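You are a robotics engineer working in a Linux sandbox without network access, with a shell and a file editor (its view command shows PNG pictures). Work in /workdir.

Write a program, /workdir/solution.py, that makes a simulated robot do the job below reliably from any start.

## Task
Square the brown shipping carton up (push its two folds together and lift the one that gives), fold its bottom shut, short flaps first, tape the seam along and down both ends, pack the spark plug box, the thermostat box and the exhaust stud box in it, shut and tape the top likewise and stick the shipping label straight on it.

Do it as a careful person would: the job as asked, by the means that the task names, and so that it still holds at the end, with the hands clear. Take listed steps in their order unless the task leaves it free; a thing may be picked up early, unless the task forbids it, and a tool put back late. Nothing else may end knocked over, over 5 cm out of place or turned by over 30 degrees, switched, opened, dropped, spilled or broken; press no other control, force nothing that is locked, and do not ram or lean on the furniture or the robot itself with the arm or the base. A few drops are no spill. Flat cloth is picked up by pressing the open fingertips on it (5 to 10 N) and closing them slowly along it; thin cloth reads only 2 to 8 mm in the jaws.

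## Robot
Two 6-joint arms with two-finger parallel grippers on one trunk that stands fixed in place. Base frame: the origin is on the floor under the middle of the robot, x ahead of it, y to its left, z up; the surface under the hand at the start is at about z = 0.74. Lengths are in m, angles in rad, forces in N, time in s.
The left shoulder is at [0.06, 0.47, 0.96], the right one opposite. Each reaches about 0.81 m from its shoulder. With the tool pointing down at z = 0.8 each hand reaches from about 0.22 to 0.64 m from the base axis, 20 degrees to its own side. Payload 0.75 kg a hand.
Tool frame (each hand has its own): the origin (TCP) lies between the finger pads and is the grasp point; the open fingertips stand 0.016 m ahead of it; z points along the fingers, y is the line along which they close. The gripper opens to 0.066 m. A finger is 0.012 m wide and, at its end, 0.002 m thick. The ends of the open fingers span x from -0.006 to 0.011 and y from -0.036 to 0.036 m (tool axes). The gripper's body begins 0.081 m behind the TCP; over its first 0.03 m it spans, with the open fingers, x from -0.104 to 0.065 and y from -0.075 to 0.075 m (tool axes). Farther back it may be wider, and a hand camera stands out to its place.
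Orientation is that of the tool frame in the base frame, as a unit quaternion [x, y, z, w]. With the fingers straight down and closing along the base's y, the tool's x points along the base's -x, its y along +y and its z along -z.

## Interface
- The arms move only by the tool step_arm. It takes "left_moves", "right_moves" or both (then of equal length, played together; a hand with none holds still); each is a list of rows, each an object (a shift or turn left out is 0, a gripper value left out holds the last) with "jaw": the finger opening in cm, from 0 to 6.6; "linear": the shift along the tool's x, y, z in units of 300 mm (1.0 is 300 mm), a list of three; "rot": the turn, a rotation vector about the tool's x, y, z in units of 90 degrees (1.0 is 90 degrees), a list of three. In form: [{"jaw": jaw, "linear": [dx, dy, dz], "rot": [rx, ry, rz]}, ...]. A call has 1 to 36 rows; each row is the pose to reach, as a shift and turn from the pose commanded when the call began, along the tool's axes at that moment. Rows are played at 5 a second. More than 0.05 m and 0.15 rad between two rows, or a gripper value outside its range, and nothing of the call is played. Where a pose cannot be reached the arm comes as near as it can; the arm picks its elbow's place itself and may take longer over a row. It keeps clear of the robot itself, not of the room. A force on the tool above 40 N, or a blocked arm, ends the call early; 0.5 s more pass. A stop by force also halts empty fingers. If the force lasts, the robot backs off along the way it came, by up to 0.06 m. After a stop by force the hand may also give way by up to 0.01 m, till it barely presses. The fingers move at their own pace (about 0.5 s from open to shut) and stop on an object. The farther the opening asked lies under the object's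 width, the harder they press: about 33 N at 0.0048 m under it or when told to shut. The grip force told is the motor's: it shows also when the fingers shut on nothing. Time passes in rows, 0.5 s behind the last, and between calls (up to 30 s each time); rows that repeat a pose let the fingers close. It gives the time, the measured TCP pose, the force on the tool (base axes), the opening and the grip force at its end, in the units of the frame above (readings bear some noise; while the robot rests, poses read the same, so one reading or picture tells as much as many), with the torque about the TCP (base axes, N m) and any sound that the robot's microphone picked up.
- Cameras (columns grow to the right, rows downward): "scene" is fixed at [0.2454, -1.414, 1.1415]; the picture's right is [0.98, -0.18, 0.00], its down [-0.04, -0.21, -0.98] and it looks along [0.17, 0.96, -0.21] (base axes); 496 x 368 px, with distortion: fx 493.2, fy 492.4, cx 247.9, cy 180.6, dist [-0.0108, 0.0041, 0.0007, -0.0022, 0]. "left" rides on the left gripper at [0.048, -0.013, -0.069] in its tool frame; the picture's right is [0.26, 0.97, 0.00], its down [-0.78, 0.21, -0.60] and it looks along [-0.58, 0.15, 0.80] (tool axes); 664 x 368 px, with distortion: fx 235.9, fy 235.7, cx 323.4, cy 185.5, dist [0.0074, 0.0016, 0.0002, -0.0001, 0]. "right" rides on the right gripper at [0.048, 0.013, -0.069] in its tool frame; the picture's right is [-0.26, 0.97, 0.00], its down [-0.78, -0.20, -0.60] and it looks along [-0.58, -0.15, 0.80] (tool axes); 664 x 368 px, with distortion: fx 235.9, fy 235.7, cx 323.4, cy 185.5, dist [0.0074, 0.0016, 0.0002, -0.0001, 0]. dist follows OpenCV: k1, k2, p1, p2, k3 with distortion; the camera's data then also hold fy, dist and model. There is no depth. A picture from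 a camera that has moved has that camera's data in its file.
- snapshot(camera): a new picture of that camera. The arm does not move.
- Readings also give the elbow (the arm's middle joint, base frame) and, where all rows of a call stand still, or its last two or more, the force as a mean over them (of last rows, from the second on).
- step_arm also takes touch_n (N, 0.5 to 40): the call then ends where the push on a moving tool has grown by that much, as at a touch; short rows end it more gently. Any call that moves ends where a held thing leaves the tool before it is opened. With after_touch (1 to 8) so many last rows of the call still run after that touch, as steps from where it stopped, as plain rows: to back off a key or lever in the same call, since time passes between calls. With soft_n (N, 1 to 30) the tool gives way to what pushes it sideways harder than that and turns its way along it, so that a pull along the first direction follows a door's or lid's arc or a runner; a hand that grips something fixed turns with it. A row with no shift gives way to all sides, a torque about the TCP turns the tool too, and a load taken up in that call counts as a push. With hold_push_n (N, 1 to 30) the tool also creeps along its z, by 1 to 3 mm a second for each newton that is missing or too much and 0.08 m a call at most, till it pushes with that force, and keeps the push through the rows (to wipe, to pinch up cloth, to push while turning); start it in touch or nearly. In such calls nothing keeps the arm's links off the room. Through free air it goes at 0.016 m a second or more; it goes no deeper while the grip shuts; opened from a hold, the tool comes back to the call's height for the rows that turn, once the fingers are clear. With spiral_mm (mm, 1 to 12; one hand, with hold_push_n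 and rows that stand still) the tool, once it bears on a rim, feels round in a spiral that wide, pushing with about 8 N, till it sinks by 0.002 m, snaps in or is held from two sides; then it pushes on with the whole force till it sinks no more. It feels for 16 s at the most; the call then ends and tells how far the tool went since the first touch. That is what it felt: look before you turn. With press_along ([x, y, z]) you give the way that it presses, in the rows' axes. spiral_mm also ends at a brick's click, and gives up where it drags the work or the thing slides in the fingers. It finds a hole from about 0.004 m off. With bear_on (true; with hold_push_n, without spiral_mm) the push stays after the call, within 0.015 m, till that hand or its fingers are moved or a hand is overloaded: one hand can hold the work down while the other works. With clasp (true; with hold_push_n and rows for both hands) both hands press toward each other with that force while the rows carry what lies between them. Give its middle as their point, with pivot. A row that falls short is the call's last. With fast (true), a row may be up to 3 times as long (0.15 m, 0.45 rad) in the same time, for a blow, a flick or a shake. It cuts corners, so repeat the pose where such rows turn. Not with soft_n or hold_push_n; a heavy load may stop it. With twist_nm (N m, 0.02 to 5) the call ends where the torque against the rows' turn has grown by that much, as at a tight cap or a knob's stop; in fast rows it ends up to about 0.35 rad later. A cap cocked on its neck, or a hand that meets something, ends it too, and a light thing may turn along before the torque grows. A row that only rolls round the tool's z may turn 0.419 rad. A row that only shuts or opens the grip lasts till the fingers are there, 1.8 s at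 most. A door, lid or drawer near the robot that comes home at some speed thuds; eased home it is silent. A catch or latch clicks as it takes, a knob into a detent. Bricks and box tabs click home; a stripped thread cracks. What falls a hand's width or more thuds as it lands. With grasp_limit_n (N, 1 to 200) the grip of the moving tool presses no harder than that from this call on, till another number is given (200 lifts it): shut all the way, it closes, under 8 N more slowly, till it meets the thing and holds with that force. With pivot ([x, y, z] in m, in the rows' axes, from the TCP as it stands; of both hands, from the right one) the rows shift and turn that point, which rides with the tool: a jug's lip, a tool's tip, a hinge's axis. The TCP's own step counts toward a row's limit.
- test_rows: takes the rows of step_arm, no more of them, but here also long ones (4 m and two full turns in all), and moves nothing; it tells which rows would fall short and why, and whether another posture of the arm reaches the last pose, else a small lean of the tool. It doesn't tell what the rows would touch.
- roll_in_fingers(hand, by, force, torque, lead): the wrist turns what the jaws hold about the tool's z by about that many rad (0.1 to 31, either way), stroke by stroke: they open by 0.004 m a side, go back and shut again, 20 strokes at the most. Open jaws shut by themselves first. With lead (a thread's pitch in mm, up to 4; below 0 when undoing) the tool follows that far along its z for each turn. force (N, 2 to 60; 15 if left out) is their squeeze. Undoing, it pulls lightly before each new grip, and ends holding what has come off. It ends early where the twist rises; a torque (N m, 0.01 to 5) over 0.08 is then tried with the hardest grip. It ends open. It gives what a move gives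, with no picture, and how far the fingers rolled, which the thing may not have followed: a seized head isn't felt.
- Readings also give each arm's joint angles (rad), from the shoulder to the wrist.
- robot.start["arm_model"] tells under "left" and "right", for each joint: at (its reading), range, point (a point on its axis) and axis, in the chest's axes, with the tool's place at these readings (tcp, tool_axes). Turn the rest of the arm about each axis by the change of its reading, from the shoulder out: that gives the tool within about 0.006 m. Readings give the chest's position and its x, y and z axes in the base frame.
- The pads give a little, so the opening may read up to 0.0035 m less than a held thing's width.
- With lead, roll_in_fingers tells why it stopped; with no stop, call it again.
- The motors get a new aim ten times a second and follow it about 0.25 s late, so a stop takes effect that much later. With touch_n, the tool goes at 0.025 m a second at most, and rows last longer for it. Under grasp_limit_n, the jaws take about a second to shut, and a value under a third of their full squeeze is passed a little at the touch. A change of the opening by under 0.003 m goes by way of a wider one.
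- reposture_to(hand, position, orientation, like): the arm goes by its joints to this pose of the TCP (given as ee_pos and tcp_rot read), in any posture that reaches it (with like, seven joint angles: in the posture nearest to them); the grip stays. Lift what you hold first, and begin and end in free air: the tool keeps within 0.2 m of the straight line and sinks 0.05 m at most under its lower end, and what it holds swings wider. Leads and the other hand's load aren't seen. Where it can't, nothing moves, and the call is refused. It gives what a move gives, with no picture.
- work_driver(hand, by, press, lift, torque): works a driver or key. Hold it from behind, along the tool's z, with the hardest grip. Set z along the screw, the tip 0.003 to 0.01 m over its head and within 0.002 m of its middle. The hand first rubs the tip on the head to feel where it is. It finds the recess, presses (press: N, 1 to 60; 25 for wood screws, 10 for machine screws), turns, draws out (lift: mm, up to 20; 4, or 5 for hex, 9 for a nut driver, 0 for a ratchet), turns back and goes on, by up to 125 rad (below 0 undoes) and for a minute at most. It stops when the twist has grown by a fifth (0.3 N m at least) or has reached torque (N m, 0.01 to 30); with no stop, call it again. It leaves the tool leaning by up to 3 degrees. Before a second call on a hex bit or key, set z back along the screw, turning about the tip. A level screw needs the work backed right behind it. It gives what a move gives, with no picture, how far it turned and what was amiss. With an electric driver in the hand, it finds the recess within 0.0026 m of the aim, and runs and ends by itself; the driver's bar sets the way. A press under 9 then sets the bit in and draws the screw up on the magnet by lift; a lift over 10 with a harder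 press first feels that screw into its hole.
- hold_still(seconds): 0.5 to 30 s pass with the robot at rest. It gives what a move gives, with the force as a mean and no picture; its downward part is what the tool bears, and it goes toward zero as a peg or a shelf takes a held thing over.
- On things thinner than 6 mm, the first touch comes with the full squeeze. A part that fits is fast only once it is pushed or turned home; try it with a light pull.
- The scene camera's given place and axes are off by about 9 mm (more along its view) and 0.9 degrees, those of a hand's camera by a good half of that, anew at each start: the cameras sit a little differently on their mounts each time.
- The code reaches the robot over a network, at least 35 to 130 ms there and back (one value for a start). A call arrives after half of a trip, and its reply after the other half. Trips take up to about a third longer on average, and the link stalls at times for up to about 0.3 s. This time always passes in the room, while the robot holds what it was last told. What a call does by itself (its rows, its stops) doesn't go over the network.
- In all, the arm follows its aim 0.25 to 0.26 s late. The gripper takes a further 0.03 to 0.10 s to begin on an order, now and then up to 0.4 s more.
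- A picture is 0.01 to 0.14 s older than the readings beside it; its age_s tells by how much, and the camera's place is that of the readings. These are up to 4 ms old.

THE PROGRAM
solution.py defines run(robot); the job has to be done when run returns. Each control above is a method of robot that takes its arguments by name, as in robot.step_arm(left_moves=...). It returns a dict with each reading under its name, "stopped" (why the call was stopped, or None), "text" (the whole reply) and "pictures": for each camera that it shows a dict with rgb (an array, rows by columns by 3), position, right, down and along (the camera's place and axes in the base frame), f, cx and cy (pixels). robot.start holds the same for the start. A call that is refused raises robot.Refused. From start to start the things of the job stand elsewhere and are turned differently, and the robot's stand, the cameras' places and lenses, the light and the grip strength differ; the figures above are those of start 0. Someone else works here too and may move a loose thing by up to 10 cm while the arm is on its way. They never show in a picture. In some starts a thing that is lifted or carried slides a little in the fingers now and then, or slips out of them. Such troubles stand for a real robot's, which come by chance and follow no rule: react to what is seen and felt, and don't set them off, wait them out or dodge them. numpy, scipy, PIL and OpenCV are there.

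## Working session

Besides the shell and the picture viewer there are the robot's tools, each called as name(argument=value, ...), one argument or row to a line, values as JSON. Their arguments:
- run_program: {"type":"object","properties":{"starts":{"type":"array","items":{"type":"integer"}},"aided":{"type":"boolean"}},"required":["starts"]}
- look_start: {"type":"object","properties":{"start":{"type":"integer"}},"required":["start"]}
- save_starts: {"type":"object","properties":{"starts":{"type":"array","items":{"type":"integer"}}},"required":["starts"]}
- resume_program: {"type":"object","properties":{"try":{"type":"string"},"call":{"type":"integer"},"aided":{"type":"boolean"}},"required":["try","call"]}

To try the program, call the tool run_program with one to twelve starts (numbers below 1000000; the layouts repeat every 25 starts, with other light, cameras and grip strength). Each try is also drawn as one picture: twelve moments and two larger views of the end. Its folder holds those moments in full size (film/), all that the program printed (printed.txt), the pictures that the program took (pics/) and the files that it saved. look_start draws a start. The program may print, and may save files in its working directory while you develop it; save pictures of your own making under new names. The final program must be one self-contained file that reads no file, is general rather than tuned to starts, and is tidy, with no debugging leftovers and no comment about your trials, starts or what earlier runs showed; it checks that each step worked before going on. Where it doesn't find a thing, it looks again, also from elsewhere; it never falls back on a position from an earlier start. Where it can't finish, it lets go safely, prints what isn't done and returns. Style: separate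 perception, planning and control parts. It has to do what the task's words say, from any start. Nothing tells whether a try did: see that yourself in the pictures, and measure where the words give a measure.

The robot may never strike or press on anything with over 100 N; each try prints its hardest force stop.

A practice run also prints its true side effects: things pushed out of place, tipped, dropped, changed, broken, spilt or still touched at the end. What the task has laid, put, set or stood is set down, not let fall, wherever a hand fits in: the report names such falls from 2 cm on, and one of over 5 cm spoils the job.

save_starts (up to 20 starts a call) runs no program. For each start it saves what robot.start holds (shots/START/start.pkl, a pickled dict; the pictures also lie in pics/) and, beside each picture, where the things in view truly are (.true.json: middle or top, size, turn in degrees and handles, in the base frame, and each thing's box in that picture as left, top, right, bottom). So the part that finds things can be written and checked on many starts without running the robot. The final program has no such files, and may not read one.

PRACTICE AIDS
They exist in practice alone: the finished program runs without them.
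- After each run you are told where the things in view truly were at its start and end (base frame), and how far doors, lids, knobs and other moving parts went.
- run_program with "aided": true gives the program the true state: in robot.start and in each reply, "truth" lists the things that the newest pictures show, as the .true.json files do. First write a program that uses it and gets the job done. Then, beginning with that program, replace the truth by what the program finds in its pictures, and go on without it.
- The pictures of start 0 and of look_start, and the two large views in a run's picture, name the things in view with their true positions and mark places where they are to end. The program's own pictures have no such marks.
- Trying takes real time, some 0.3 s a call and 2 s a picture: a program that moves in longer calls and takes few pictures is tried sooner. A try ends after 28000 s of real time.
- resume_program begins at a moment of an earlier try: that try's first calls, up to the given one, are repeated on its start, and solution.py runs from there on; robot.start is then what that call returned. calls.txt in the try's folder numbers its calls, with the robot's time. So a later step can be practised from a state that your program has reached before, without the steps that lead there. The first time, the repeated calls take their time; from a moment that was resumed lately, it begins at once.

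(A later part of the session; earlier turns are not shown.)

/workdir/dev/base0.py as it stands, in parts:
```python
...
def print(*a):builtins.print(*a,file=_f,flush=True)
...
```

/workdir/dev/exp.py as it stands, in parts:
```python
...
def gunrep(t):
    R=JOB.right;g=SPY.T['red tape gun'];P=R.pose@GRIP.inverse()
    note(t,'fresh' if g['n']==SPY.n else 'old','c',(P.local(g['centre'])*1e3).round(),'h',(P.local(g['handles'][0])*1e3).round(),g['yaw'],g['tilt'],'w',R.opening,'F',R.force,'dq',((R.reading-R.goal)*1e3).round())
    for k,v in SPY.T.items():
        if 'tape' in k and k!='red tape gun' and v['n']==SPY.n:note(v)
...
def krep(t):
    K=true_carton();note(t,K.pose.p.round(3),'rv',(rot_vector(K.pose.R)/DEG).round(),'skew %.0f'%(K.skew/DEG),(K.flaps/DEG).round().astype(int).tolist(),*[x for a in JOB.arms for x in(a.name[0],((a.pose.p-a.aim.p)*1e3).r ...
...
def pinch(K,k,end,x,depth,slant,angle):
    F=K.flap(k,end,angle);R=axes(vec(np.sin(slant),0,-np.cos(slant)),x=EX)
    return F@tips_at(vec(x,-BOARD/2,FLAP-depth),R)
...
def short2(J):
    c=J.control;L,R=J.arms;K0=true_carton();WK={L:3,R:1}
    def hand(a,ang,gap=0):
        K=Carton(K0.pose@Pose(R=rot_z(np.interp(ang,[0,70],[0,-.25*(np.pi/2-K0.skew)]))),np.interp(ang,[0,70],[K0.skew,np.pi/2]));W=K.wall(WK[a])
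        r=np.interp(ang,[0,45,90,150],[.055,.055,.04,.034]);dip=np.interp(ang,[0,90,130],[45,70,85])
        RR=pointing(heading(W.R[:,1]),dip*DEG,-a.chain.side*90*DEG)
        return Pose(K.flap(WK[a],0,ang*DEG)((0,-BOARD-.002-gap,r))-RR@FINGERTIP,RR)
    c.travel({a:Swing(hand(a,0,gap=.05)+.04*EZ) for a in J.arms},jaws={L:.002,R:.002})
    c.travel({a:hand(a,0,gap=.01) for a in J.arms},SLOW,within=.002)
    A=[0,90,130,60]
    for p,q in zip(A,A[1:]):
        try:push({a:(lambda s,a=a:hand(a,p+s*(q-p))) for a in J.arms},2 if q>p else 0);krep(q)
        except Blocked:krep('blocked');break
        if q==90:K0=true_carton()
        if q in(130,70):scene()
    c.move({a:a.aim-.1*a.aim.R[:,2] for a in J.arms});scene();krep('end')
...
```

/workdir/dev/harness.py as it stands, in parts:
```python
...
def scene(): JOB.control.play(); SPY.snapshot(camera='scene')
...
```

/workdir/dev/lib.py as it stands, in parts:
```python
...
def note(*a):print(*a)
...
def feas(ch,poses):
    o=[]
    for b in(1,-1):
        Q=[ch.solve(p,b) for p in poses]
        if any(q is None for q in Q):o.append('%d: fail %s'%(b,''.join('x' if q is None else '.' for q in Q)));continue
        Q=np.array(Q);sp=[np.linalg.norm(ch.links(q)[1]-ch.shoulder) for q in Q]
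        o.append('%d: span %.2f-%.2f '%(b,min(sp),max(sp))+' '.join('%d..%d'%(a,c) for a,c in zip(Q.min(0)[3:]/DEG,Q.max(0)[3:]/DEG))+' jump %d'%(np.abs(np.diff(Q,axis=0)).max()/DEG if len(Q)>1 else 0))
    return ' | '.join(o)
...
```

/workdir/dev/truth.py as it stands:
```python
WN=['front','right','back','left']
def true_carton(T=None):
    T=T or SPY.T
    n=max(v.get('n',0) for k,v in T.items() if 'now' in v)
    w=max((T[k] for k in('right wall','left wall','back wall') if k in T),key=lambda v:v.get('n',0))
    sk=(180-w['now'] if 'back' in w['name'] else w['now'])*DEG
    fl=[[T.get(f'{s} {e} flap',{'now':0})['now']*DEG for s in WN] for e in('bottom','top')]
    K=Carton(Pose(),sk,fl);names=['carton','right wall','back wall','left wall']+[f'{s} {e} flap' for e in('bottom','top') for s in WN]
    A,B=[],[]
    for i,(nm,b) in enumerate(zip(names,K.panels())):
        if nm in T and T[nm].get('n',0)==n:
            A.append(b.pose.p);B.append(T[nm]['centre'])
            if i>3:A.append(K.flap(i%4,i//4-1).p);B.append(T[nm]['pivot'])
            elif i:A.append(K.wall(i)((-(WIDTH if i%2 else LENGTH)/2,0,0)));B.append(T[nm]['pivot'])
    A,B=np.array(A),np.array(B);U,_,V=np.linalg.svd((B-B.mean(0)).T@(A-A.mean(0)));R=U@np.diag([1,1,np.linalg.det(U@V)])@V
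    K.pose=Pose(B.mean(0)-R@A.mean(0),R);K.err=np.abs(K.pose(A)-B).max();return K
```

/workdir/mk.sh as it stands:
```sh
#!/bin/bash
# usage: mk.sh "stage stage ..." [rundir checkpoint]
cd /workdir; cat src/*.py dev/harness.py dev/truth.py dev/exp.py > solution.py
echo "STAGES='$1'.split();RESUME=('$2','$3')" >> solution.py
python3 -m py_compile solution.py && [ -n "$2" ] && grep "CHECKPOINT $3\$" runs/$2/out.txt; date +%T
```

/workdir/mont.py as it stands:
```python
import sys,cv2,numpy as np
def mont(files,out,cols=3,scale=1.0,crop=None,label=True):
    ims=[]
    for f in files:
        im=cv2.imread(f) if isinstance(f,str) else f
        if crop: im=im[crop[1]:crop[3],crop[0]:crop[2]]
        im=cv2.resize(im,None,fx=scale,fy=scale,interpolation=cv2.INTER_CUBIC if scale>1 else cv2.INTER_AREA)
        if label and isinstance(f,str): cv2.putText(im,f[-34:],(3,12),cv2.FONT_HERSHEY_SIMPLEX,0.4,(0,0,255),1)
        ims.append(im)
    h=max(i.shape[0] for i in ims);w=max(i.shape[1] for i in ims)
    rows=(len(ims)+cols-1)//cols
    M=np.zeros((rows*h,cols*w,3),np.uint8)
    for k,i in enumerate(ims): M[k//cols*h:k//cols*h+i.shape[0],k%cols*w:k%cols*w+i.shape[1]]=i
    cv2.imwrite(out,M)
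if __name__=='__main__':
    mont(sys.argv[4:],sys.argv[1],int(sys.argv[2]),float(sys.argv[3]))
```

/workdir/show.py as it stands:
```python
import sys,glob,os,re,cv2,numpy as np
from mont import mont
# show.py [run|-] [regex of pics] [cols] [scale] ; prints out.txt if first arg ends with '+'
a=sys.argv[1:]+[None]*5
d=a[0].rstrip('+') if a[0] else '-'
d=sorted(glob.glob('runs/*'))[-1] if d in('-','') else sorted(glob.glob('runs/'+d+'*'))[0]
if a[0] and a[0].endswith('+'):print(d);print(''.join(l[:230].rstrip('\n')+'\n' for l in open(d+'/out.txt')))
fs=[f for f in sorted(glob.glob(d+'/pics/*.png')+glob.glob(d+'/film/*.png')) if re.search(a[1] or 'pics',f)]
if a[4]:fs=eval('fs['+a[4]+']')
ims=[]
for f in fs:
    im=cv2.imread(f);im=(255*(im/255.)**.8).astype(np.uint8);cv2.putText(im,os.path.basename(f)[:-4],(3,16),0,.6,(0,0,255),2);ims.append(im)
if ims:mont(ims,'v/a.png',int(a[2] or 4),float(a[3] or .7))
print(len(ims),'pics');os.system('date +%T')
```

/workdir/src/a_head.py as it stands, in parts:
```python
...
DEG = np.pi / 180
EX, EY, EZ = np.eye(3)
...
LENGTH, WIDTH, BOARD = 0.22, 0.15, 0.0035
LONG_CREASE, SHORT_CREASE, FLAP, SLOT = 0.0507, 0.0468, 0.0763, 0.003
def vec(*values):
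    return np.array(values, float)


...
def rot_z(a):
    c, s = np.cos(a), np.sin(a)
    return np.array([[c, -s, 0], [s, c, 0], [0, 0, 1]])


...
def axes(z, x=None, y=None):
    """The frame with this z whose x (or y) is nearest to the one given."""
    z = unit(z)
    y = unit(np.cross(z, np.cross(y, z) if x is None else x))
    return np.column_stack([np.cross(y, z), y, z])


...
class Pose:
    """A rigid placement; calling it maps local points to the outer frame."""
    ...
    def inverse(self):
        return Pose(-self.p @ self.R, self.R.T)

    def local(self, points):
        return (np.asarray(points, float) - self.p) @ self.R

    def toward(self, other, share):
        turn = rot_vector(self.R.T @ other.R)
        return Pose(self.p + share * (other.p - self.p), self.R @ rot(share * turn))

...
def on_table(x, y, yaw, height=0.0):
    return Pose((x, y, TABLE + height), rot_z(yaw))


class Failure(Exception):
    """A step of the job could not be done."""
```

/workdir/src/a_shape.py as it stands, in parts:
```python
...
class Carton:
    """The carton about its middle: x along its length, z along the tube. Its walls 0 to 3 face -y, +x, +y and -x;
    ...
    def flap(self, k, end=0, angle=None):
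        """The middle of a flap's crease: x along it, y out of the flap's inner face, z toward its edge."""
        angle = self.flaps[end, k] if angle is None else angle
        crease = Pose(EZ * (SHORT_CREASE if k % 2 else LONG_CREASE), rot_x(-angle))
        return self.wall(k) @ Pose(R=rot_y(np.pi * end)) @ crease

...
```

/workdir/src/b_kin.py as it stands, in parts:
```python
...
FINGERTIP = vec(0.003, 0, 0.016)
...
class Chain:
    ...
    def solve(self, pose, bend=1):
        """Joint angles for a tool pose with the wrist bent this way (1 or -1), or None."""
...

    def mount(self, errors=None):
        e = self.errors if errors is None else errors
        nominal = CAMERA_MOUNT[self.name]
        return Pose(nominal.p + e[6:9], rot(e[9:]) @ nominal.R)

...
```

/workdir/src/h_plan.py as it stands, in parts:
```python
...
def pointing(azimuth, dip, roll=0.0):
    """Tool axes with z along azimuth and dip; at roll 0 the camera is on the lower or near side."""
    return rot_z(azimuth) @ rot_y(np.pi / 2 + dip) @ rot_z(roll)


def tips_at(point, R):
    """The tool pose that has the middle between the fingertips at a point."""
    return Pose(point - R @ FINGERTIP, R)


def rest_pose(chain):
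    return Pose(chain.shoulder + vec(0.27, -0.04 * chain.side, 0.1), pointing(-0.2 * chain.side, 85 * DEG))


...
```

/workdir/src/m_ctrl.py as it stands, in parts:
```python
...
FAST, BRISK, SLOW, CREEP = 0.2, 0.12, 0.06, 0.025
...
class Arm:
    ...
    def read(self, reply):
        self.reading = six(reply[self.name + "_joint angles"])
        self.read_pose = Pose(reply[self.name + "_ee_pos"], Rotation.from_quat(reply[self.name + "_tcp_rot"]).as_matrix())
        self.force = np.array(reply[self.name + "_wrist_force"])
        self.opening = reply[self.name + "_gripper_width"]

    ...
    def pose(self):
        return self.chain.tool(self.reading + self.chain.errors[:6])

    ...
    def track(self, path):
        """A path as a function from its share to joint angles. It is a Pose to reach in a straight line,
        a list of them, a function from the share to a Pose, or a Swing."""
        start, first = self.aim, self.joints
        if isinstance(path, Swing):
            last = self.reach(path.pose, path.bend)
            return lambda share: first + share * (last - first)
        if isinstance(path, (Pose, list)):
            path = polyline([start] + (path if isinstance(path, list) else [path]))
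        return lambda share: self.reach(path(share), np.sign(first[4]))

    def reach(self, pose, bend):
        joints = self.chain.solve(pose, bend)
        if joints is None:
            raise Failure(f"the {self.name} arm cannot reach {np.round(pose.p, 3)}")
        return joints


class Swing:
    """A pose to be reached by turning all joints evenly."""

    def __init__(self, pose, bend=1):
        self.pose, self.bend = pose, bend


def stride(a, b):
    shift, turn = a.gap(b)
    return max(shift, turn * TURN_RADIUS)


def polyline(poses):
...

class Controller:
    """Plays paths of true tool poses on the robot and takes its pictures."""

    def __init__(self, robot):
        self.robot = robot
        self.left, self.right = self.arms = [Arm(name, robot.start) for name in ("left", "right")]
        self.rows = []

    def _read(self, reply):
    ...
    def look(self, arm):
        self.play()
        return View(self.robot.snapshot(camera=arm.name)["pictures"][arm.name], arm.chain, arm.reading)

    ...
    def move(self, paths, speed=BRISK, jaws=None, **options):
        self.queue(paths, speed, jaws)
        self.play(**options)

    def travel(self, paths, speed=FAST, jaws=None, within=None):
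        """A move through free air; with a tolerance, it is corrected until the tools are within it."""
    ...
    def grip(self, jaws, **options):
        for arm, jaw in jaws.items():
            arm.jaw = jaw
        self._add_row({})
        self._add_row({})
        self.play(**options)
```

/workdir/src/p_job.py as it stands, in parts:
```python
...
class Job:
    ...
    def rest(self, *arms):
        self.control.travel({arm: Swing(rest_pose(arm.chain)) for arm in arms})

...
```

```bash
cd /workdir && python3 show.py + pics 5 .6 1:
```

```text
23:00:21
runs/027_start14
[84 150s]    left over [-0 1 -3] [-0 -0 -6]
[84 150s] 90 [0.376 -0.042 0.866] rv [0 -0 -90] skew 87 [[-2, 97, -2, 91], [3, 0, 0, 0]] l [-2 -4 5] [9 -14 4] r [2 2 6] [-11 -10 2]
[87 155s]    left over [-1 -1 0] [-1 -3 -6]
[87 155s] 130 [0.378 -0.042 0.866] rv [0 -0 -89] skew 87 [[-2, 138, -2, 125], [-1, 0, 2, 0]] l [-3 -5 4] [-13 13 -2] r [1 0 3] [3 5 10]
[89 158s] 60 [0.378 -0.043 0.866] rv [-0 0 -89] skew 87 [[-2, 74, -2, 72], [0, 0, 1, 0]] l [0 -1 -12] [10 -10 -3] r [3 -4 -0] [14 11 -0]
[91 160s] end [0.378 -0.043 0.866] rv [-0 0 -89] skew 87 [[-2, 74, -2, 71], [0, 0, 1, 0]] l [-0 -1 -9] [-1 -1 -8] r [4 -4 4] [-1 1 -8]
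[91 160s] cpu 0.2
[92 161s] CHECKPOINT short2
[96 167s] 10 [0.378 -0.039 0.866] rv [0 0 -99] skew 89 [[6, 74, 7, 71], [0, 0, 1, 0]] l [-5 -1 1] [-11 14 -3] r [5 -5 -1] [23 13 0]
[97 168s] 20 [0.377 -0.042 0.867] rv [0 -0 -100] skew 90 [[8, 74, 9, 71], [0, 0, 1, 0]] l [-14 -6 1] [-18 16 -2] r [12 -8 2] [27 11 1]
[99 170s] 30 [0.377 -0.046 0.867] rv [0 -0 -103] skew 90 [[8, 74, 9, 72], [1, 0, 1, 0]] l [-24 -9 3] [-24 16 -1] r [21 -16 5] [32 7 2]
[100 172s] !! stopped in row 5 (left hand) the force on the tool passed its limit at 40 N (the readings are from after the stop); the commanded pose is now the measured one
[100 172s] Traceback (most recent call last):
  File "solution.py", line 971, in run
    (getattr(JOB, name) if hasattr(JOB, name) else lambda: globals()[name](JOB))()
  File "solution.py", line 971, in <lambda>
    (getattr(JOB, name) if hasattr(JOB, name) else lambda: globals()[name](JOB))()
  File "solution.py", line 1151, in long1
    c.move({a:(lambda s,a=a:hand(a,p+s*(q-p))) for a in J.arms},SLOW);krep(q)
  File "solution.py", line 857, in move
    self.play(**options)
  File "solution.py", line 853, in play
    raise Blocked(trouble)
<run_path>.Blocked: stopped in row 5 (left hand): the force on the tool passed its limit at 40 N (the readings are from after the stop); the commanded pose is now the measured one


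5 pics
```

View /workdir/v/a.png

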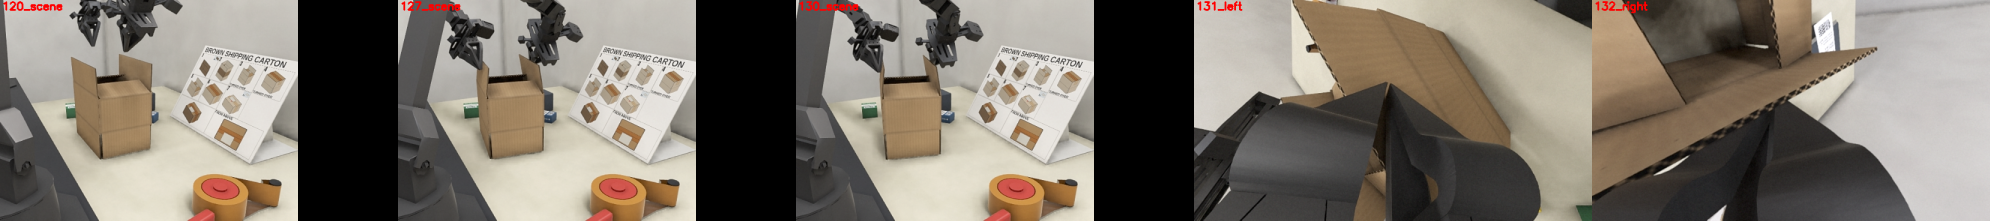

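```bash
cd /workdir && sed -i 's/A=\[0,90,130,60\]/A=[0,90,158,70]/' dev/exp.py; ./mk.sh "long1 guntest" 026_start14 long1; python3 dev/dry.py
```

```text
[119 197s] CHECKPOINT long1
23:01:56
ck guntest 157
s] cpu 0.3
[157 69s] CHECKPOINT guntest
```

resume_program(
  try="026_start14",
  call=119,
  aided=true,
)

```text
start 14: the program ran to its end; ended at 291 s after 46 calls; force stops 0; side effects: none; picture: runs/028_start14/film.png
truly, at the start (base frame, m): brown shipping carton middle [0.38, -0.102, 0.742], turned -72.0 degrees; spark plug box middle [0.412, 0.134, 0.76], turned -172.0 degrees; brown shipping carton inside top [0.338, -0.117, 0.818], turned -72.0 degrees; thermostat box middle [0.337, 0.244, 0.76], turned -13.0 degrees; exhaust stud box middle [0.561, 0.061, 0.755], turned 36.0 degrees; shipping label middle [0.55, 0.197, 0.815], turned -88.0 degrees; brown shipping carton left wall middle [0.369, -0.069, 0.748], turned to 2.0 degrees (shut 90.0, open 0.0); brown shipping carton left bottom flap middle [0.288, -0.096, 0.748], turned to 0.0 degrees (shut 90.0, open 0.0); brown shipping carton front bottom flap middle [0.296, -0.131, 0.742], turned to 0.0 degrees (shut 90.0, open 0.0); brown shipping carton left top flap middle [0.449, -0.042, 0.748], turned to 0.0 degrees (shut 90.0, open 0.0); brown shipping carton front top flap middle [0.464, -0.074, 0.742], turned to 0.0 degrees (shut 90.0, open 0.0); brown shipping carton back wall middle [0.427, -0.245, 0.751], turned to 178.0 degrees (shut 90.0, open 0.0); brown shipping carton back bottom flap middle [0.343, -0.273, 0.751], turned to 0.0 degrees (shut 90.0, open 0.0); brown shipping carton back top flap middle [0.512, -0.216, 0.751], turned to 0.0 degrees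 (shut 90.0, open 0.0); brown shipping carton right wall middle [0.439, -0.278, 0.744], turned to 2.0 degrees (shut 90.0, open 0.0); brown shipping carton right bottom flap middle [0.358, -0.305, 0.744], turned to -0.0 degrees (shut 90.0, open 0.0)
truly, at the end (base frame, m): brown shipping carton middle [0.296, -0.029, 0.866], turned -98.0 degrees; spark plug box middle [0.412, 0.134, 0.76], turned -172.0 degrees; brown shipping carton inside top [0.373, -0.039, 0.911], turned -98.0 degrees; thermostat box middle [0.337, 0.244, 0.76], turned -13.0 degrees; exhaust stud box middle [0.561, 0.061, 0.755], turned 36.0 degrees; red tape gun middle [0.4, -0.486, 0.769], turned 9.0 degrees; brown shipping carton right top flap middle [0.357, -0.153, 0.782], turned to -0.0 degrees (shut 90.0, open 0.0); brown shipping carton right wall middle [0.357, -0.153, 0.866], turned to 87.4 degrees (shut 90.0, open 0.0); brown shipping carton right bottom flap middle [0.364, -0.115, 0.914], turned to 89.4 degrees (shut 90.0, open 0.0); brown shipping carton left wall middle [0.387, 0.069, 0.866], turned to 87.4 degrees (shut 90.0, open 0.0); brown shipping carton left bottom flap middle [0.381, 0.031, 0.914], turned to 89.5 degrees (shut 90.0, open 0.0)
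truly, parts that move: brown shipping carton left wall turns from 90 (shut) to 0 (open) degrees: 2 at the start, 2 to 91.7 on the way, 87.4 at the end; brown shipping carton left bottom flap turns from 90 (shut) to 0 (open) degrees: 0 at the start, 0 to 152.2 on the way, 89.5 at the end; brown shipping carton front bottom flap turns from 90 (shut) to 0 (open) degrees: 0 at the start, -1.5 to 80.7 on the way, 40.1 at the end; brown shipping carton left top flap turns from 90 (shut) to 0 (open) degrees: 0 at the start, 0 to 0 on the way, 0 at the end; brown shipping carton front top flap turns from 90 (shut) to 0 (open) degrees: 0 at the start, 0 to 4 on the way, 1.8 at the end; brown shipping carton back wall turns from 90 (shut) to 0 (open) degrees: 178 at the start, 88.3 to 178 on the way, 92.6 at the end; brown shipping carton back bottom flap turns from 90 (shut) to 0 (open) degrees: 0 at the start, -1.6 to 76.2 on the way, 37.5 at the end; brown shipping carton back top flap turns from 90 (shut) to 0 (open) degrees: 0 at the start, -1.1 to 1.9 on the way, 1.4 at the end
ck guntest 165
```

```bash
cd /workdir && python3 show.py + pics 3 .9
```

```text
23:06:11
runs/028_start14
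[123 204s] -0.176 -0.023 70
[129 213s] shut fresh c [-141 54 1] h [-236 38 1] 9.0 0 w 0.0218 F [9.2 -1.6 -1.6] dq [2 2 1 -4 4 10]
[132 217s] up fresh c [-139 55 -5] h [-231 38 9] 9.0 10 w 0.0218 F [1.4 1.3 -17.4] dq [-12 13 10 -20 -8 6]
[133 224s] later fresh c [-137 54 -3] h [-229 37 11] 9.0 10 w 0.0218 F [1.4 1.3 -17.4] dq [-12 13 10 -20 -8 6]
[135 229s] back fresh c [-142 54 2] h [-236 38 2] 9.0 0 w 0.0398 F [-5.2 0.5 5.2] dq [-5 4 5 41 3 -39]
[138 233s] -0.172 -0.023 63
[144 243s] shut fresh c [-145 56 -1] h [-238 39 -1] 9.0 0 w 0.0218 F [4.1 1.2 4.2] dq [-4 -3 -1 -23 1 23]
[147 249s] up fresh c [-143 55 -2] h [-236 38 -1] 9.0 0 w 0.0218 F [1.3 1.9 -17.2] dq [-11 13 12 34 -10 -46]
[148 256s] later fresh c [-141 54 1] h [-234 37 1] 9.0 0 w 0.0218 F [1.3 1.9 -17.2] dq [-11 13 12 34 -10 -46]
[150 263s] back fresh c [-145 53 -0] h [-238 33 -1] 10.0 0 w 0.0398 F [-7.9 2 9.6] dq [-4 -3 -1 -25 -5 29]
[153 268s] -0.184 -0.025 85
[158 276s] shut fresh c [-143 54 1] h [-236 38 0] 9.0 0 w 0.0218 F [-10.2 1.9 5.5] dq [-1 5 -7 2 9 1]
[161 279s] up fresh c [-138 55 -22] h [-220 38 24] 9.0 30 w 0.0218 F [-0.4 0.1 -16.7] dq [-13 10 15 -15 -8 -1]
[162 285s] later fresh c [-136 53 -19] h [-218 37 26] 9.0 30 w 0.0218 F [-0.4 0.1 -16.7] dq [-13 10 15 -15 -8 -1]
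[164 289s] back fresh c [-140 53 1] h [-235 38 2] 9.0 0 w 0.0398 F [-4.4 1.4 4.5] dq [-2 2 7 12 -13 -16]
[165 291s] cpu 0.5
[165 291s] CHECKPOINT guntest

9 pics
```

View /workdir/v/a.png

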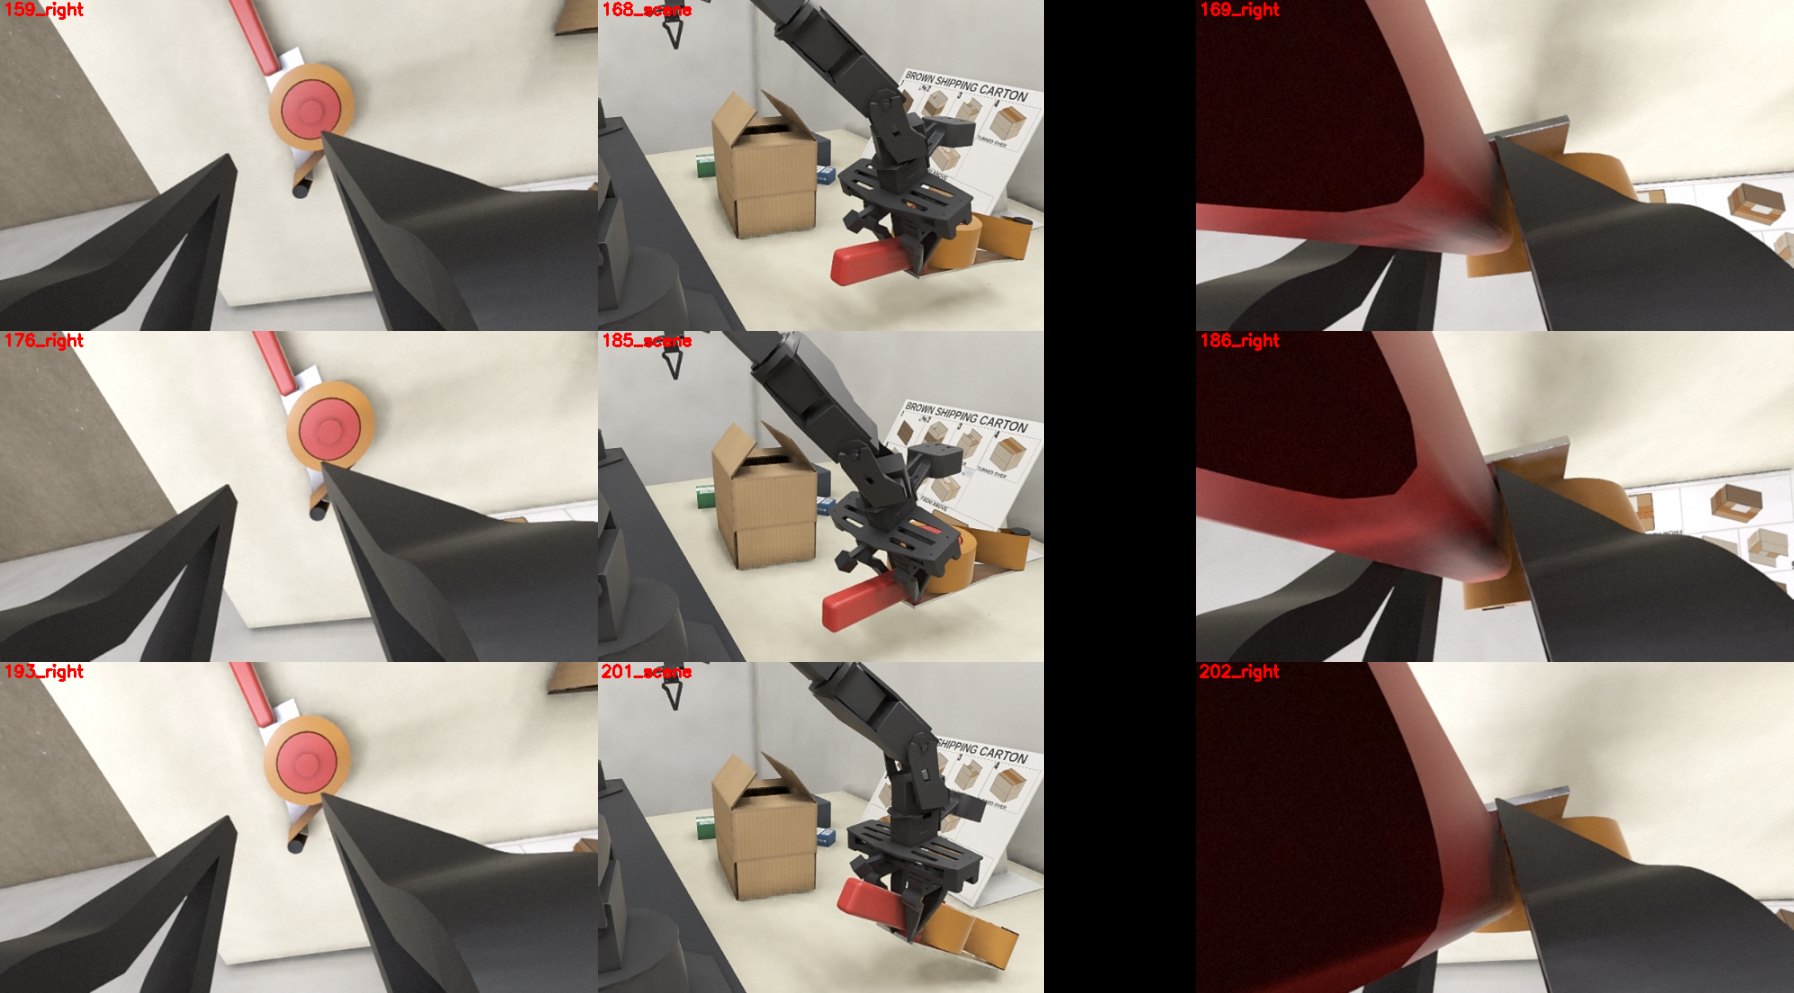

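```bash
cd /workdir && cat > dev/t7.py <<'E'
exec(open('/workdir/dev/lib.py').read())
print(np.degrees(RC.low),np.degrees(RC.high))
GRIP=tips_at(vec(-.172,.035,-.023),pointing(0,57*DEG))
path=[(.126,-.05,10),(.126,0,10),(.11,.012,12),(.05,.012,15),(0,.012,20),(-.05,.012,30),(-.11,.012,42),(-.126,0,48),(-.126,-.05,50),(-.135,-.05,25)]
for az in(90,105,120,135,150,180):
  for x,y in((.36,-.03),(.36,-.1),(.42,-.03),(.42,-.1)):
    ps=[]
    for h,o in((.181,1),(.108,-1)):
        S=on_table(x,y,(az-180)*DEG,h)
        ps+=[S@Pose((u,0,z),axes(-EY,-EZ)@rot_z(l*DEG))@GRIP for u,z,l in path[::o]]
    Q=[RC.solve(p) for p in ps]
    print(az,x,y,feas(RC,ps).split('|')[0],'q0',[int(f(q[0] for q in Q if q is not None)/DEG) for f in(min,max)])
E
python3 dev/t7.py
```

```text
[-167.5518  -96.5514    9.4486 -167.5518  -97.5518 -167.5518] [167.5518  62.5515 170.5518 167.5518 118.5513 167.5518]
90 0.36 -0.03 1: fail .....xxxxxxxxxx.....  q0 [66, 74]
90 0.36 -0.1 1: fail ......xxxxxxxx......  q0 [61, 75]
90 0.42 -0.03 1: fail .....xxxxxxxxxx.....  q0 [58, 68]
90 0.42 -0.1 1: fail .....xxxxxxxxx......  q0 [52, 69]
105 0.36 -0.03 1: fail .....xxxxxxxxx......  q0 [59, 79]
105 0.36 -0.1 1: fail ......xxx..xxx......  q0 [51, 80]
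105 0.42 -0.03 1: fail .....xxxxxxxxxx.....  q0 [51, 67]
105 0.42 -0.1 1: fail ......xxx..xxx......  q0 [43, 74]
120 0.36 -0.03 1: fail ......xxx..xxx......  q0 [50, 84]
120 0.36 -0.1 1: span 0.32-0.59 -97..-35 15..87 -149..-84 jump 36  q0 [41, 90]
120 0.42 -0.03 1: fail ......xxx..xxx......  q0 [43, 78]
120 0.42 -0.1 1: span 0.36-0.59 -93..-23 9..82 -163..-91 jump 46  q0 [35, 84]
135 0.36 -0.03 1: fail xxx...............x.  q0 [43, 94]
135 0.36 -0.1 1: fail ..x..............x..  q0 [33, 94]
135 0.42 -0.03 1: fail ..x..............x..  q0 [37, 88]
135 0.42 -0.1 1: fail ...x................  q0 [28, 87]
150 0.36 -0.03 1: fail ................x...  q0 [37, 97]
150 0.36 -0.1 1: fail ....x...............  q0 [29, 98]
150 0.42 -0.03 1: fail ....x...............  q0 [33, 90]
150 0.42 -0.1 1: fail ...............x....  q0 [25, 90]
180 0.36 -0.03 1: fail ..........x.........  q0 [34, 94]
180 0.36 -0.1 1: span 0.22-0.52 -133..159 8..61 -157..120 jump 292  q0 [27, 96]
180 0.42 -0.03 1: fail .x....x.............  q0 [30, 82]
180 0.42 -0.1 1: fail .............x......  q0 [24, 80]
```

```bash
cd /workdir && cat >> dev/exp.py <<'E'
def shift1(J):
    c=J.control;L,R=J.arms;K0=true_carton()
    def hold(K):return pinch(K,0,0,0,.025,-30*DEG,0)
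    P=hold(K0);P1=on_table(.385,-.10,-60*DEG,.128)
    c.travel({R:Swing(P+.05*EZ),L:Swing(rest_pose(L.chain))},jaws={R:.04})
    c.travel({R:P},SLOW,within=.002);c.grip({R:0})
    c.move({R:lambda s:hold(Carton(K0.pose.toward(P1,s),K0.skew))});c.grip({R:.04});c.move({R:R.aim+.05*EZ});scene();krep('shifted');J.K=Carton(P1)
def long2(J):
    c=J.control;L,R=J.arms;K=true_carton() if SPY.t>100 else J.K;WK={L:2,R:0};az=K.pose.yaw
    def hand(a,ang,gap=0):
        F=K.flap(WK[a],0,ang*DEG)
        RR=pointing(az-np.interp(ang,[0,70],[22,10])*DEG,40*DEG,-90*DEG) if a is L else pointing(az+90*DEG,60*DEG)
        return Pose(F((0,-BOARD-.005-gap,.058))-RR@FINGERTIP,RR)
    c.travel({a:Swing(hand(a,0,gap=.025)+.045*EZ) for a in J.arms},jaws={L:.002,R:.066})
    c.travel({a:hand(a,0,gap=.012) for a in J.arms},SLOW,within=.002)
    A=[0,15,45,70,100,20]
    for p,q in zip(A,A[1:]):
        c.move({a:(lambda s,a=a:hand(a,p+s*(q-p))) for a in J.arms},SLOW);krep(q)
        if q in(15,100):scene()
    c.travel({a:a.aim+.05*EZ for a in J.arms});J.rest(L,R)
GRIP=tips_at(vec(-.172,.035,-.023),pointing(0,57*DEG))
def gunpick2(J):
    c=J.control;L,R=J.arms
    c.travel({R:Swing(Pose((.42,-.49,1.0),pointing(0,100*DEG)))},jaws={R:.04});c.look(R);g=SPY.T['red tape gun']
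    G=J.G=on_table(*g['centre'][:2],g['yaw']*DEG,.029)@Pose((.1425,-.053,0));P=G@GRIP
    c.travel({R:P-.06*P.R[:,2]});c.travel({R:P},SLOW,within=.001);c.grip({R:0});gunrep('shut')
    c.move({R:R.aim+.1*EZ},SLOW);gunrep('up');c.move({R:R.aim+.15*EZ})
    c.move({R:Swing(on_table(.47,-.33,-60*DEG,.18)@Pose(R=axes(-EY,-EZ)@rot_z(10*DEG))@GRIP)});scene();gunrep('vertical')
def tape1(J):
    c=J.control;L,R=J.arms;K=true_carton() if SPY.t>100 else J.K;az=K.pose.yaw;S=Pose(K.pose.p+(LONG_CREASE+BOARD)*EZ,rot_z(az))
    def gun(x,z,lean):return S@Pose((x,0,z),axes(-EY,-EZ)@rot_z(lean*DEG))@GRIP
    def left(x,z):return S@Pose(vec(x,0,z)-pointing(0,42*DEG)@vec(.011,0,.016),pointing(0,42*DEG))
    def rep(t):
        krep(t);note('     roller',(S.local((R.pose@GRIP.inverse()).p)*1e3).round(1),[k for k in SPY.T if 'tape' in k][1:])
    c.travel({L:Swing(left(-.01,.08))},jaws={L:.066});c.travel({L:left(-.01,.055)},SLOW,within=.002)
    c.move({L:left(-.01,-.012)},SLOW);rep('held');scene()
    c.travel({R:gun(.145,-.05,10)},within=.002);rep('near');scene();c.look(L);gunrep('')
    for p in((.126,-.05,10),(.121,-.05,10),(.121,-.03,10),(.121,-.007,10),(.116,.003,10),(.105,.007,10),(.08,.007,10),(.05,.007,10)):
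        c.move({R:gun(*p)},CREEP);rep(p)
        if p[:2] in((.121,-.007),(.05,.007)):scene();c.look(L)
    c.move({R:gun(-.02,.007,12),L:left(-.085,-.010)},CREEP);rep('slide');scene();c.look(L);gunrep('')
E
./mk.sh "short2 shift1 long2 gunpick2 tape1" 026_start14 short2; Q=1 python3 dev/dry.py | cut -c1-200
```

```text
[104 179s] CHECKPOINT short2
23:07:09
ck shift1 112
ck long2 123
 in reach
    raise Failure(f"the {self.name} arm cannot reach {np.round(pose.p, 3)}")
sol.Failure: the right arm cannot reach [ 0.371 -0.51   0.762]

se lambda: globals()[name](JOB))()
  File "/workdir/solution.py", line 971, in <lambda>
    (getattr(JOB, name) if hasattr(JOB, name) else lambda: globals()[name](JOB))()
  File "/workdir/solution.py", line 1188, in gunpick2
    c.travel({R:P-.06*P.R[:,2]});c.travel({R:P},SLOW,within=.001);c.grip({R:0});gunrep('shut')
  File "/workdir/solution.py", line 861, in travel
    self.move(paths, speed, jaws)
  File "/workdir/solution.py", line 856, in move
    self.queue(paths, speed, jaws)
  File "/workdir/solution.py", line 813, in queue
    joints = np.([track(share) for share in shares])
  File "/workdir/solution.py", line 760, in <lambda>
    return lambda share: self.reach(path(share), np.sign(first[4]))
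  File "/workdir/solution.py", line 765, in reach
    raise Failure(f"the {self.name} arm cannot reach {np.round(pose.p, 3)}")
sol.Failure: the right arm cannot reach [0.371 -0.51 0.762]

105 [  8 -20 110   0  84  -3] [ 53   9  88  21  59 -44]
106 [  8 -20 110   0  84  -3] [ 53  11  95  23  51 -48]
107 [  8 -20 110   0  84  -3] [ 53  11  95  23  51 -48]
108 [  8 -20 110   0  84  -3] [ 38   9  98  32  71 -92]
109 [  8 -20 110   0  84  -3] [ 38   9  98  32  71 -92]
110 [  8 -20 110   0  84  -3] [ 38   7  91  30  79 -87]
113 [41 38 52 38 55 37] [ 62 -11 111 -19  55  40]
114 [43 38 61 42 47 31] [ 61  -6 116 -21  46  42]
115 [46 35 66 39 41 36] [ 58  -2 111 -19  46  39]
117 [51 33 72 34 33 44] [ 56   3 107 -18  44  37]
118 [54 33 76 29 26 53] [ 55   7 106 -19  41  36]
119 [55 35 78 33 21 49] [ 55  10 107 -20  37  38]
121 [47 35 67 39 40 37] [ 58  -1 110 -19  46  38]
122 [47 33 60 33 47 44] [ 58  -4 103 -17  55  34]
123 [  8 -20 110   0  84  -3] [  8 -20 110   0  84  -3]
124 [  8 -20 110   0  84  -3] [-3  8 92 -1 90 -3]
126 [  8 -20 110   0  84  -3] [ -21    2  156  114   18 -141]
```

```bash
cd /workdir && python3 - <<'E'
s=open('src/m_ctrl.py').read()
s=s.replace("""            last = self.reach(path.pose, path.bend)
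""","""            ways = self.chain.postures(path.poses)
            if not ways:
                raise Failure(f"the {self.name} arm cannot work at {np.round(path.poses[0].p, 3)}")
            last = min(ways, key=lambda way: np.abs(way[0] - first).sum() + np.abs(way[:, 3]).max())[0]
""")
s=s.replace('''    """A pose to be reached by turning all joints evenly."""

    def __init__(self, pose, bend=1):
        self.pose, self.bend = pose, bend
''','''    """A pose to be reached by turning all joints evenly, in a posture from which the further poses can follow."""

    def __init__(self, *poses):
        self.poses = list(poses)
''')
i=s.index('def stride');j=s.index('class Controller')
geo=s[i:j];s=s[:i]+s[j:]
open('src/m_ctrl.py','w').write(s)
s=open('src/a_head.py').read()
s=s.replace('class Failure',geo+'class Failure');open('src/a_head.py','w').write(s)
s=open('src/b_kin.py').read()
s=s.replace('''    def mount(self''','''    def postures(self, poses):
        """The ways, each an array of joint angles, in which the arm can follow these poses without a flip."""
        path = polyline(poses) if len(poses) > 1 else None
        samples = [path(share) for share in np.linspace(0, 1, 8 + 3 * len(poses))] if path else poses
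        ways = []
        for bend in (1, -1):
            if all(self.solve(pose, bend) is not None for pose in poses):
                way = [self.solve(pose, bend) for pose in samples]
                if all(q is not None for q in way) and np.abs(np.diff(way, axis=0)).max(initial=0) < 1.0:
                    ways.append(np.array(way))
        return ways

    def mount(self''');open('src/b_kin.py','w').write(s)
s=open('dev/exp.py').read()
s=s.replace("c.travel({R:P-.06*P.R[:,2]});c.travel({R:P},SLOW,within=.001);c.grip({R:0});gunrep('shut')\n    c.move({R:R.aim+.1*EZ},SLOW);gunrep('up');c.move({R:R.aim+.15*EZ})","c.travel({R:Swing(P-.06*P.R[:,2],P,P+.05*EZ)});c.travel({R:P},SLOW,within=.001);c.grip({R:0});gunrep('shut')\n    c.move({R:R.aim+.05*EZ},SLOW);gunrep('up');c.move({R:Swing(R.aim+.2*EZ)})")
open('dev/exp.py','w').write(s)
E
./mk.sh "short2 shift1 long2 gunpick2 tape1" 026_start14 short2; Q=1 python3 dev/dry.py | cut -c1-200 | tail -22
```

```text
[104 179s] CHECKPOINT short2
23:07:28
109 [  8 -20 110   0  84  -3] [ 38   9  98  32  71 -92]
110 [  8 -20 110   0  84  -3] [ 38   7  91  30  79 -87]
113 [41 38 52 38 55 37] [ 62 -11 111 -19  55  40]
114 [43 38 61 42 47 31] [ 61  -6 116 -21  46  42]
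115 [46 35 66 39 41 36] [ 58  -2 111 -19  46  39]
117 [51 33 72 34 33 44] [ 56   3 107 -18  44  37]
118 [54 33 76 29 26 53] [ 55   7 106 -19  41  36]
119 [55 35 78 33 21 49] [ 55  10 107 -20  37  38]
121 [47 35 67 39 40 37] [ 58  -1 110 -19  46  38]
122 [47 33 60 33 47 44] [ 58  -4 103 -17  55  34]
123 [  8 -20 110   0  84  -3] [  8 -20 110   0  84  -3]
124 [  8 -20 110   0  84  -3] [-3  8 92 -1 90 -3]
126 [  8 -20 110   0  84  -3] [-21   2 156 -66 -18  39]
127 [  8 -20 110   0  84  -3] [-16  19 150 -37 -24  12]
128 [  8 -20 110   0  84  -3] [-16  19 150 -37 -24  12]
129 [  8 -20 110   0  84  -3] [-16   6 150 -67 -15  44]
130 [  8 -20 110   0  84  -3] [-16 -26 131  19  46 -36]
131 [  8 -20 110   0  84  -3] [ 16 -15 116  18  23 147]
132 [  8 -20 110   0  84  -3] [ 16 -15 116  18  23 147]
135 [60 29 69 -1 34  1] [ 16 -15 116  18  23 147]
136 [60 29 72 -1 30  1] [ 16 -15 116  18  23 147]
137 [60 34 79 -1 20  1] [ 16 -15 116  18  23 147]
```

```bash
cd /workdir && python3 - <<'E'
s=open('dev/exp.py').read()
s=s.replace("on_table(.47,-.33,-60*DEG,.18)@Pose(R=axes","on_table(.50,-.27,-70*DEG,.20)@Pose(R=axes")
open('dev/exp.py','w').write(s)
E
./mk.sh "short2 shift1 long2 gunpick2 tape1" 026_start14 short2; Q=1 python3 dev/dry.py | cut -c1-200 | tail -17
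```

```text
[104 179s] CHECKPOINT short2
23:08:22
129 [  8 -20 110   0  84  -3] [-16   6 150 -67 -15  44]
130 [  8 -20 110   0  84  -3] [-16 -26 131  19  46 -36]
131 [  8 -20 110   0  84  -3] [  29   -6  103  -28   30 -159]
132 [  8 -20 110   0  84  -3] [  29   -6  103  -28   30 -159]
135 [60 29 69 -1 34  1] [  29   -6  103  -28   30 -159]
136 [60 29 72 -1 30  1] [  29   -6  103  -28   30 -159]
137 [60 34 79 -1 20  1] [  29   -6  103  -28   30 -159]
139 [60 34 79 -1 20  1] [  35   -6  116  -38   16 -148]
142 [60 34 79 -1 20  1] [  39   -6  116  -45   18 -140]
143 [60 34 79 -1 20  1] [  40   -6  116  -46   19 -138]
144 [60 34 79 -1 20  1] [  40   -7  113  -39   22 -146]
145 [60 34 79 -1 20  1] [  40   -8  110  -33   25 -153]
148 [60 34 79 -1 20  1] [  41   -8  108  -32   28 -153]
149 [60 34 79 -1 20  1] [  43   -8  107  -34   29 -151]
150 [60 34 79 -1 20  1] [  47   -7  106  -39   32 -144]
151 [60 34 79 -1 20  1] [  52   -5  104  -44   35 -138]
154 [ 60  21 101  -2  11   2] [  64    2   96  -52   45 -128]
```

resume_program(
  try="026_start14",
  call=104,
  aided=true,
)

```text
start 14: the program ran to its end; ended at 229 s after 35 calls; force stops 0; side effects: none; picture: runs/029_start14/film.png
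truly, at the start (base frame, m): brown shipping carton middle [0.38, -0.102, 0.742], turned -72.0 degrees; spark plug box middle [0.412, 0.134, 0.76], turned -172.0 degrees; brown shipping carton inside top [0.338, -0.117, 0.818], turned -72.0 degrees; thermostat box middle [0.337, 0.244, 0.76], turned -13.0 degrees; exhaust stud box middle [0.561, 0.061, 0.755], turned 36.0 degrees; shipping label middle [0.55, 0.197, 0.815], turned -88.0 degrees; brown shipping carton left wall middle [0.369, -0.069, 0.748], turned to 2.0 degrees (shut 90.0, open 0.0); brown shipping carton left bottom flap middle [0.288, -0.096, 0.748], turned to 0.0 degrees (shut 90.0, open 0.0); brown shipping carton front bottom flap middle [0.296, -0.131, 0.742], turned to 0.0 degrees (shut 90.0, open 0.0); brown shipping carton left top flap middle [0.449, -0.042, 0.748], turned to 0.0 degrees (shut 90.0, open 0.0); brown shipping carton front top flap middle [0.464, -0.074, 0.742], turned to 0.0 degrees (shut 90.0, open 0.0); brown shipping carton back wall middle [0.427, -0.245, 0.751], turned to 178.0 degrees (shut 90.0, open 0.0); brown shipping carton back bottom flap middle [0.343, -0.273, 0.751], turned to 0.0 degrees (shut 90.0, open 0.0); brown shipping carton back top flap middle [0.512, -0.216, 0.751], turned to 0.0 degrees (shut 90.0, open 0.0); brown shipping carton right wall middle [0.439, -0.278, 0.744], turned to 2.0 degrees (shut 90.0, open 0.0); brown shipping carton right bottom flap middle [0.358, -0.305, 0.744], turned to -0.0 degrees (shut 90.0, open 0.0)
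truly, at the end (base frame, m): brown shipping carton middle [0.318, -0.133, 0.866], turned -61.0 degrees; spark plug box middle [0.412, 0.134, 0.76], turned -172.0 degrees; thermostat box middle [0.337, 0.244, 0.76], turned -13.0 degrees; exhaust stud box middle [0.561, 0.061, 0.755], turned 36.0 degrees; shipping label middle [0.55, 0.197, 0.815], turned -88.0 degrees; red tape gun middle [0.404, -0.529, 0.769], turned 13.0 degrees; brown shipping carton right wall middle [0.441, -0.197, 0.866], turned to 87.4 degrees (shut 90.0, open 0.0); brown shipping carton right top flap middle [0.441, -0.197, 0.782], turned to -0.0 degrees (shut 90.0, open 0.0); brown shipping carton right bottom flap middle [0.424, -0.163, 0.914], turned to 89.0 degrees (shut 90.0, open 0.0); brown shipping carton front top flap middle [0.318, -0.133, 0.778], turned to 0.4 degrees (shut 90.0, open 0.0); label feeder middle [0.583, 0.198, 0.777], turned -88.0 degrees
truly, parts that move: brown shipping carton left wall turns from 90 (shut) to 0 (open) degrees: 2 at the start, 2 to 88.4 on the way, 87.4 at the end; brown shipping carton left bottom flap turns from 90 (shut) to 0 (open) degrees: 0 at the start, 0 to 152.2 on the way, 89.7 at the end; brown shipping carton front bottom flap turns from 90 (shut) to 0 (open) degrees: 0 at the start, -1.5 to 90.3 on the way, 45.6 at the end; brown shipping carton left top flap turns from 90 (shut) to 0 (open) degrees: 0 at the start, 0 to 0 on the way, 0 at the end; brown shipping carton front top flap turns from 90 (shut) to 0 (open) degrees: 0 at the start, -1.9 to 2.4 on the way, 0.4 at the end; brown shipping carton back wall turns from 90 (shut) to 0 (open) degrees: 178 at the start, 91.6 to 178 on the way, 92.6 at the end; brown shipping carton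 back bottom flap turns from 90 (shut) to 0 (open) degrees: 0 at the start, -1.6 to 86.5 on the way, 43.5 at the end; brown shipping carton back top flap turns from 90 (shut) to 0 (open) degrees: 0 at the start, -1.1 to 5.4 on the way, 1.6 at the end
ck shift1 112
ck long2 126
 in play
    raise Blocked(trouble)
<run_path>.Blocked: row 4 (row 4: the arm can't take that pose from this posture; short by 0.007 m and 0.017 rad)
```

```bash
cd /workdir && python3 show.py + pics 4 .75
```

```text
23:12:46
runs/029_start14
[111 190s] shifted [0.384 -0.101 0.866] rv [-0 0 -61] skew 87 [[0, 90, -1, 92], [0, 0, 1, 0]] l [0 1 -7] [8 -2 1] r [2 -2 -1] [-1 0 -9]
[111 190s] cpu 0.1
[112 192s] CHECKPOINT shift1
[118 201s] 15 [0.385 -0.1 0.866] rv [-0 0 -61] skew 87 [[9, 90, 7, 92], [0, 0, 1, 0]] l [11 7 -2] [23 -15 1] r [-3 -1 -2] [-12 -12 -1]
[120 202s] 45 [0.386 -0.1 0.866] rv [0 -0 -61] skew 87 [[38, 90, 28, 92], [0, 0, 2, 0]] l [18 10 9] [22 -11 2] r [-4 -1 -2] [-15 -15 -1]
[121 204s] 70 [0.388 -0.098 0.866] rv [-0 -0 -61] skew 87 [[61, 90, 56, 92], [-1, 0, 3, 0]] l [13 5 12] [12 -6 6] r [-3 -0 0] [-13 -15 3]
[122 206s] 100 [0.391 -0.096 0.866] rv [-0 0 -61] skew 87 [[90, 90, 86, 92], [-2, 0, 5, 0]] l [7 1 11] [3 0 10] r [-0 2 8] [-2 1 14]
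[124 208s] 20 [0.387 -0.099 0.866] rv [-0 0 -61] skew 87 [[46, 89, 44, 90], [0, 0, 2, 0]] l [-1 -0 -1] [-16 15 -2] r [-0 1 -2] [10 14 0]
[126 213s] cpu 0.2
[126 213s] CHECKPOINT long2
[134 225s] shut fresh c [-142 55 0] h [-236 40 -0] 9.0 0 w 0.0218 F [7.3 -1.3 -0.7] dq [7 -1 -2 10 7 2]
[135 227s] up fresh c [-141 56 -1] h [-236 39 -0] 9.0 2 w 0.0218 F [-0.3 -2.1 -11.3] dq [-6 24 2 17 7 -22]
[136 228s] !! right hand out of reach, approached as far as the arm can row 4 (row 4: the arm can't take that pose from this posture; short by 0.007 m and 0.017 rad)
[136 228s] Traceback (most recent call last):
  File "solution.py", line 986, in run
    (getattr(JOB, name) if hasattr(JOB, name) else lambda: globals()[name](JOB))()
  File "solution.py", line 986, in <lambda>
    (getattr(JOB, name) if hasattr(JOB, name) else lambda: globals()[name](JOB))()
  File "solution.py", line 1204, in gunpick2
    c.move({R:R.aim+.05*EZ},SLOW);gunrep('up');c.move({R:Swing(R.aim+.2*EZ)})
  File "solution.py", line 872, in move
    self.play(**options)
  File "solution.py", line 868, in play
    raise Blocked(trouble)
<run_path>.Blocked: row 4 (row 4: the arm can't take that pose from this posture; short by 0.007 m and 0.017 rad)


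7 pics
```

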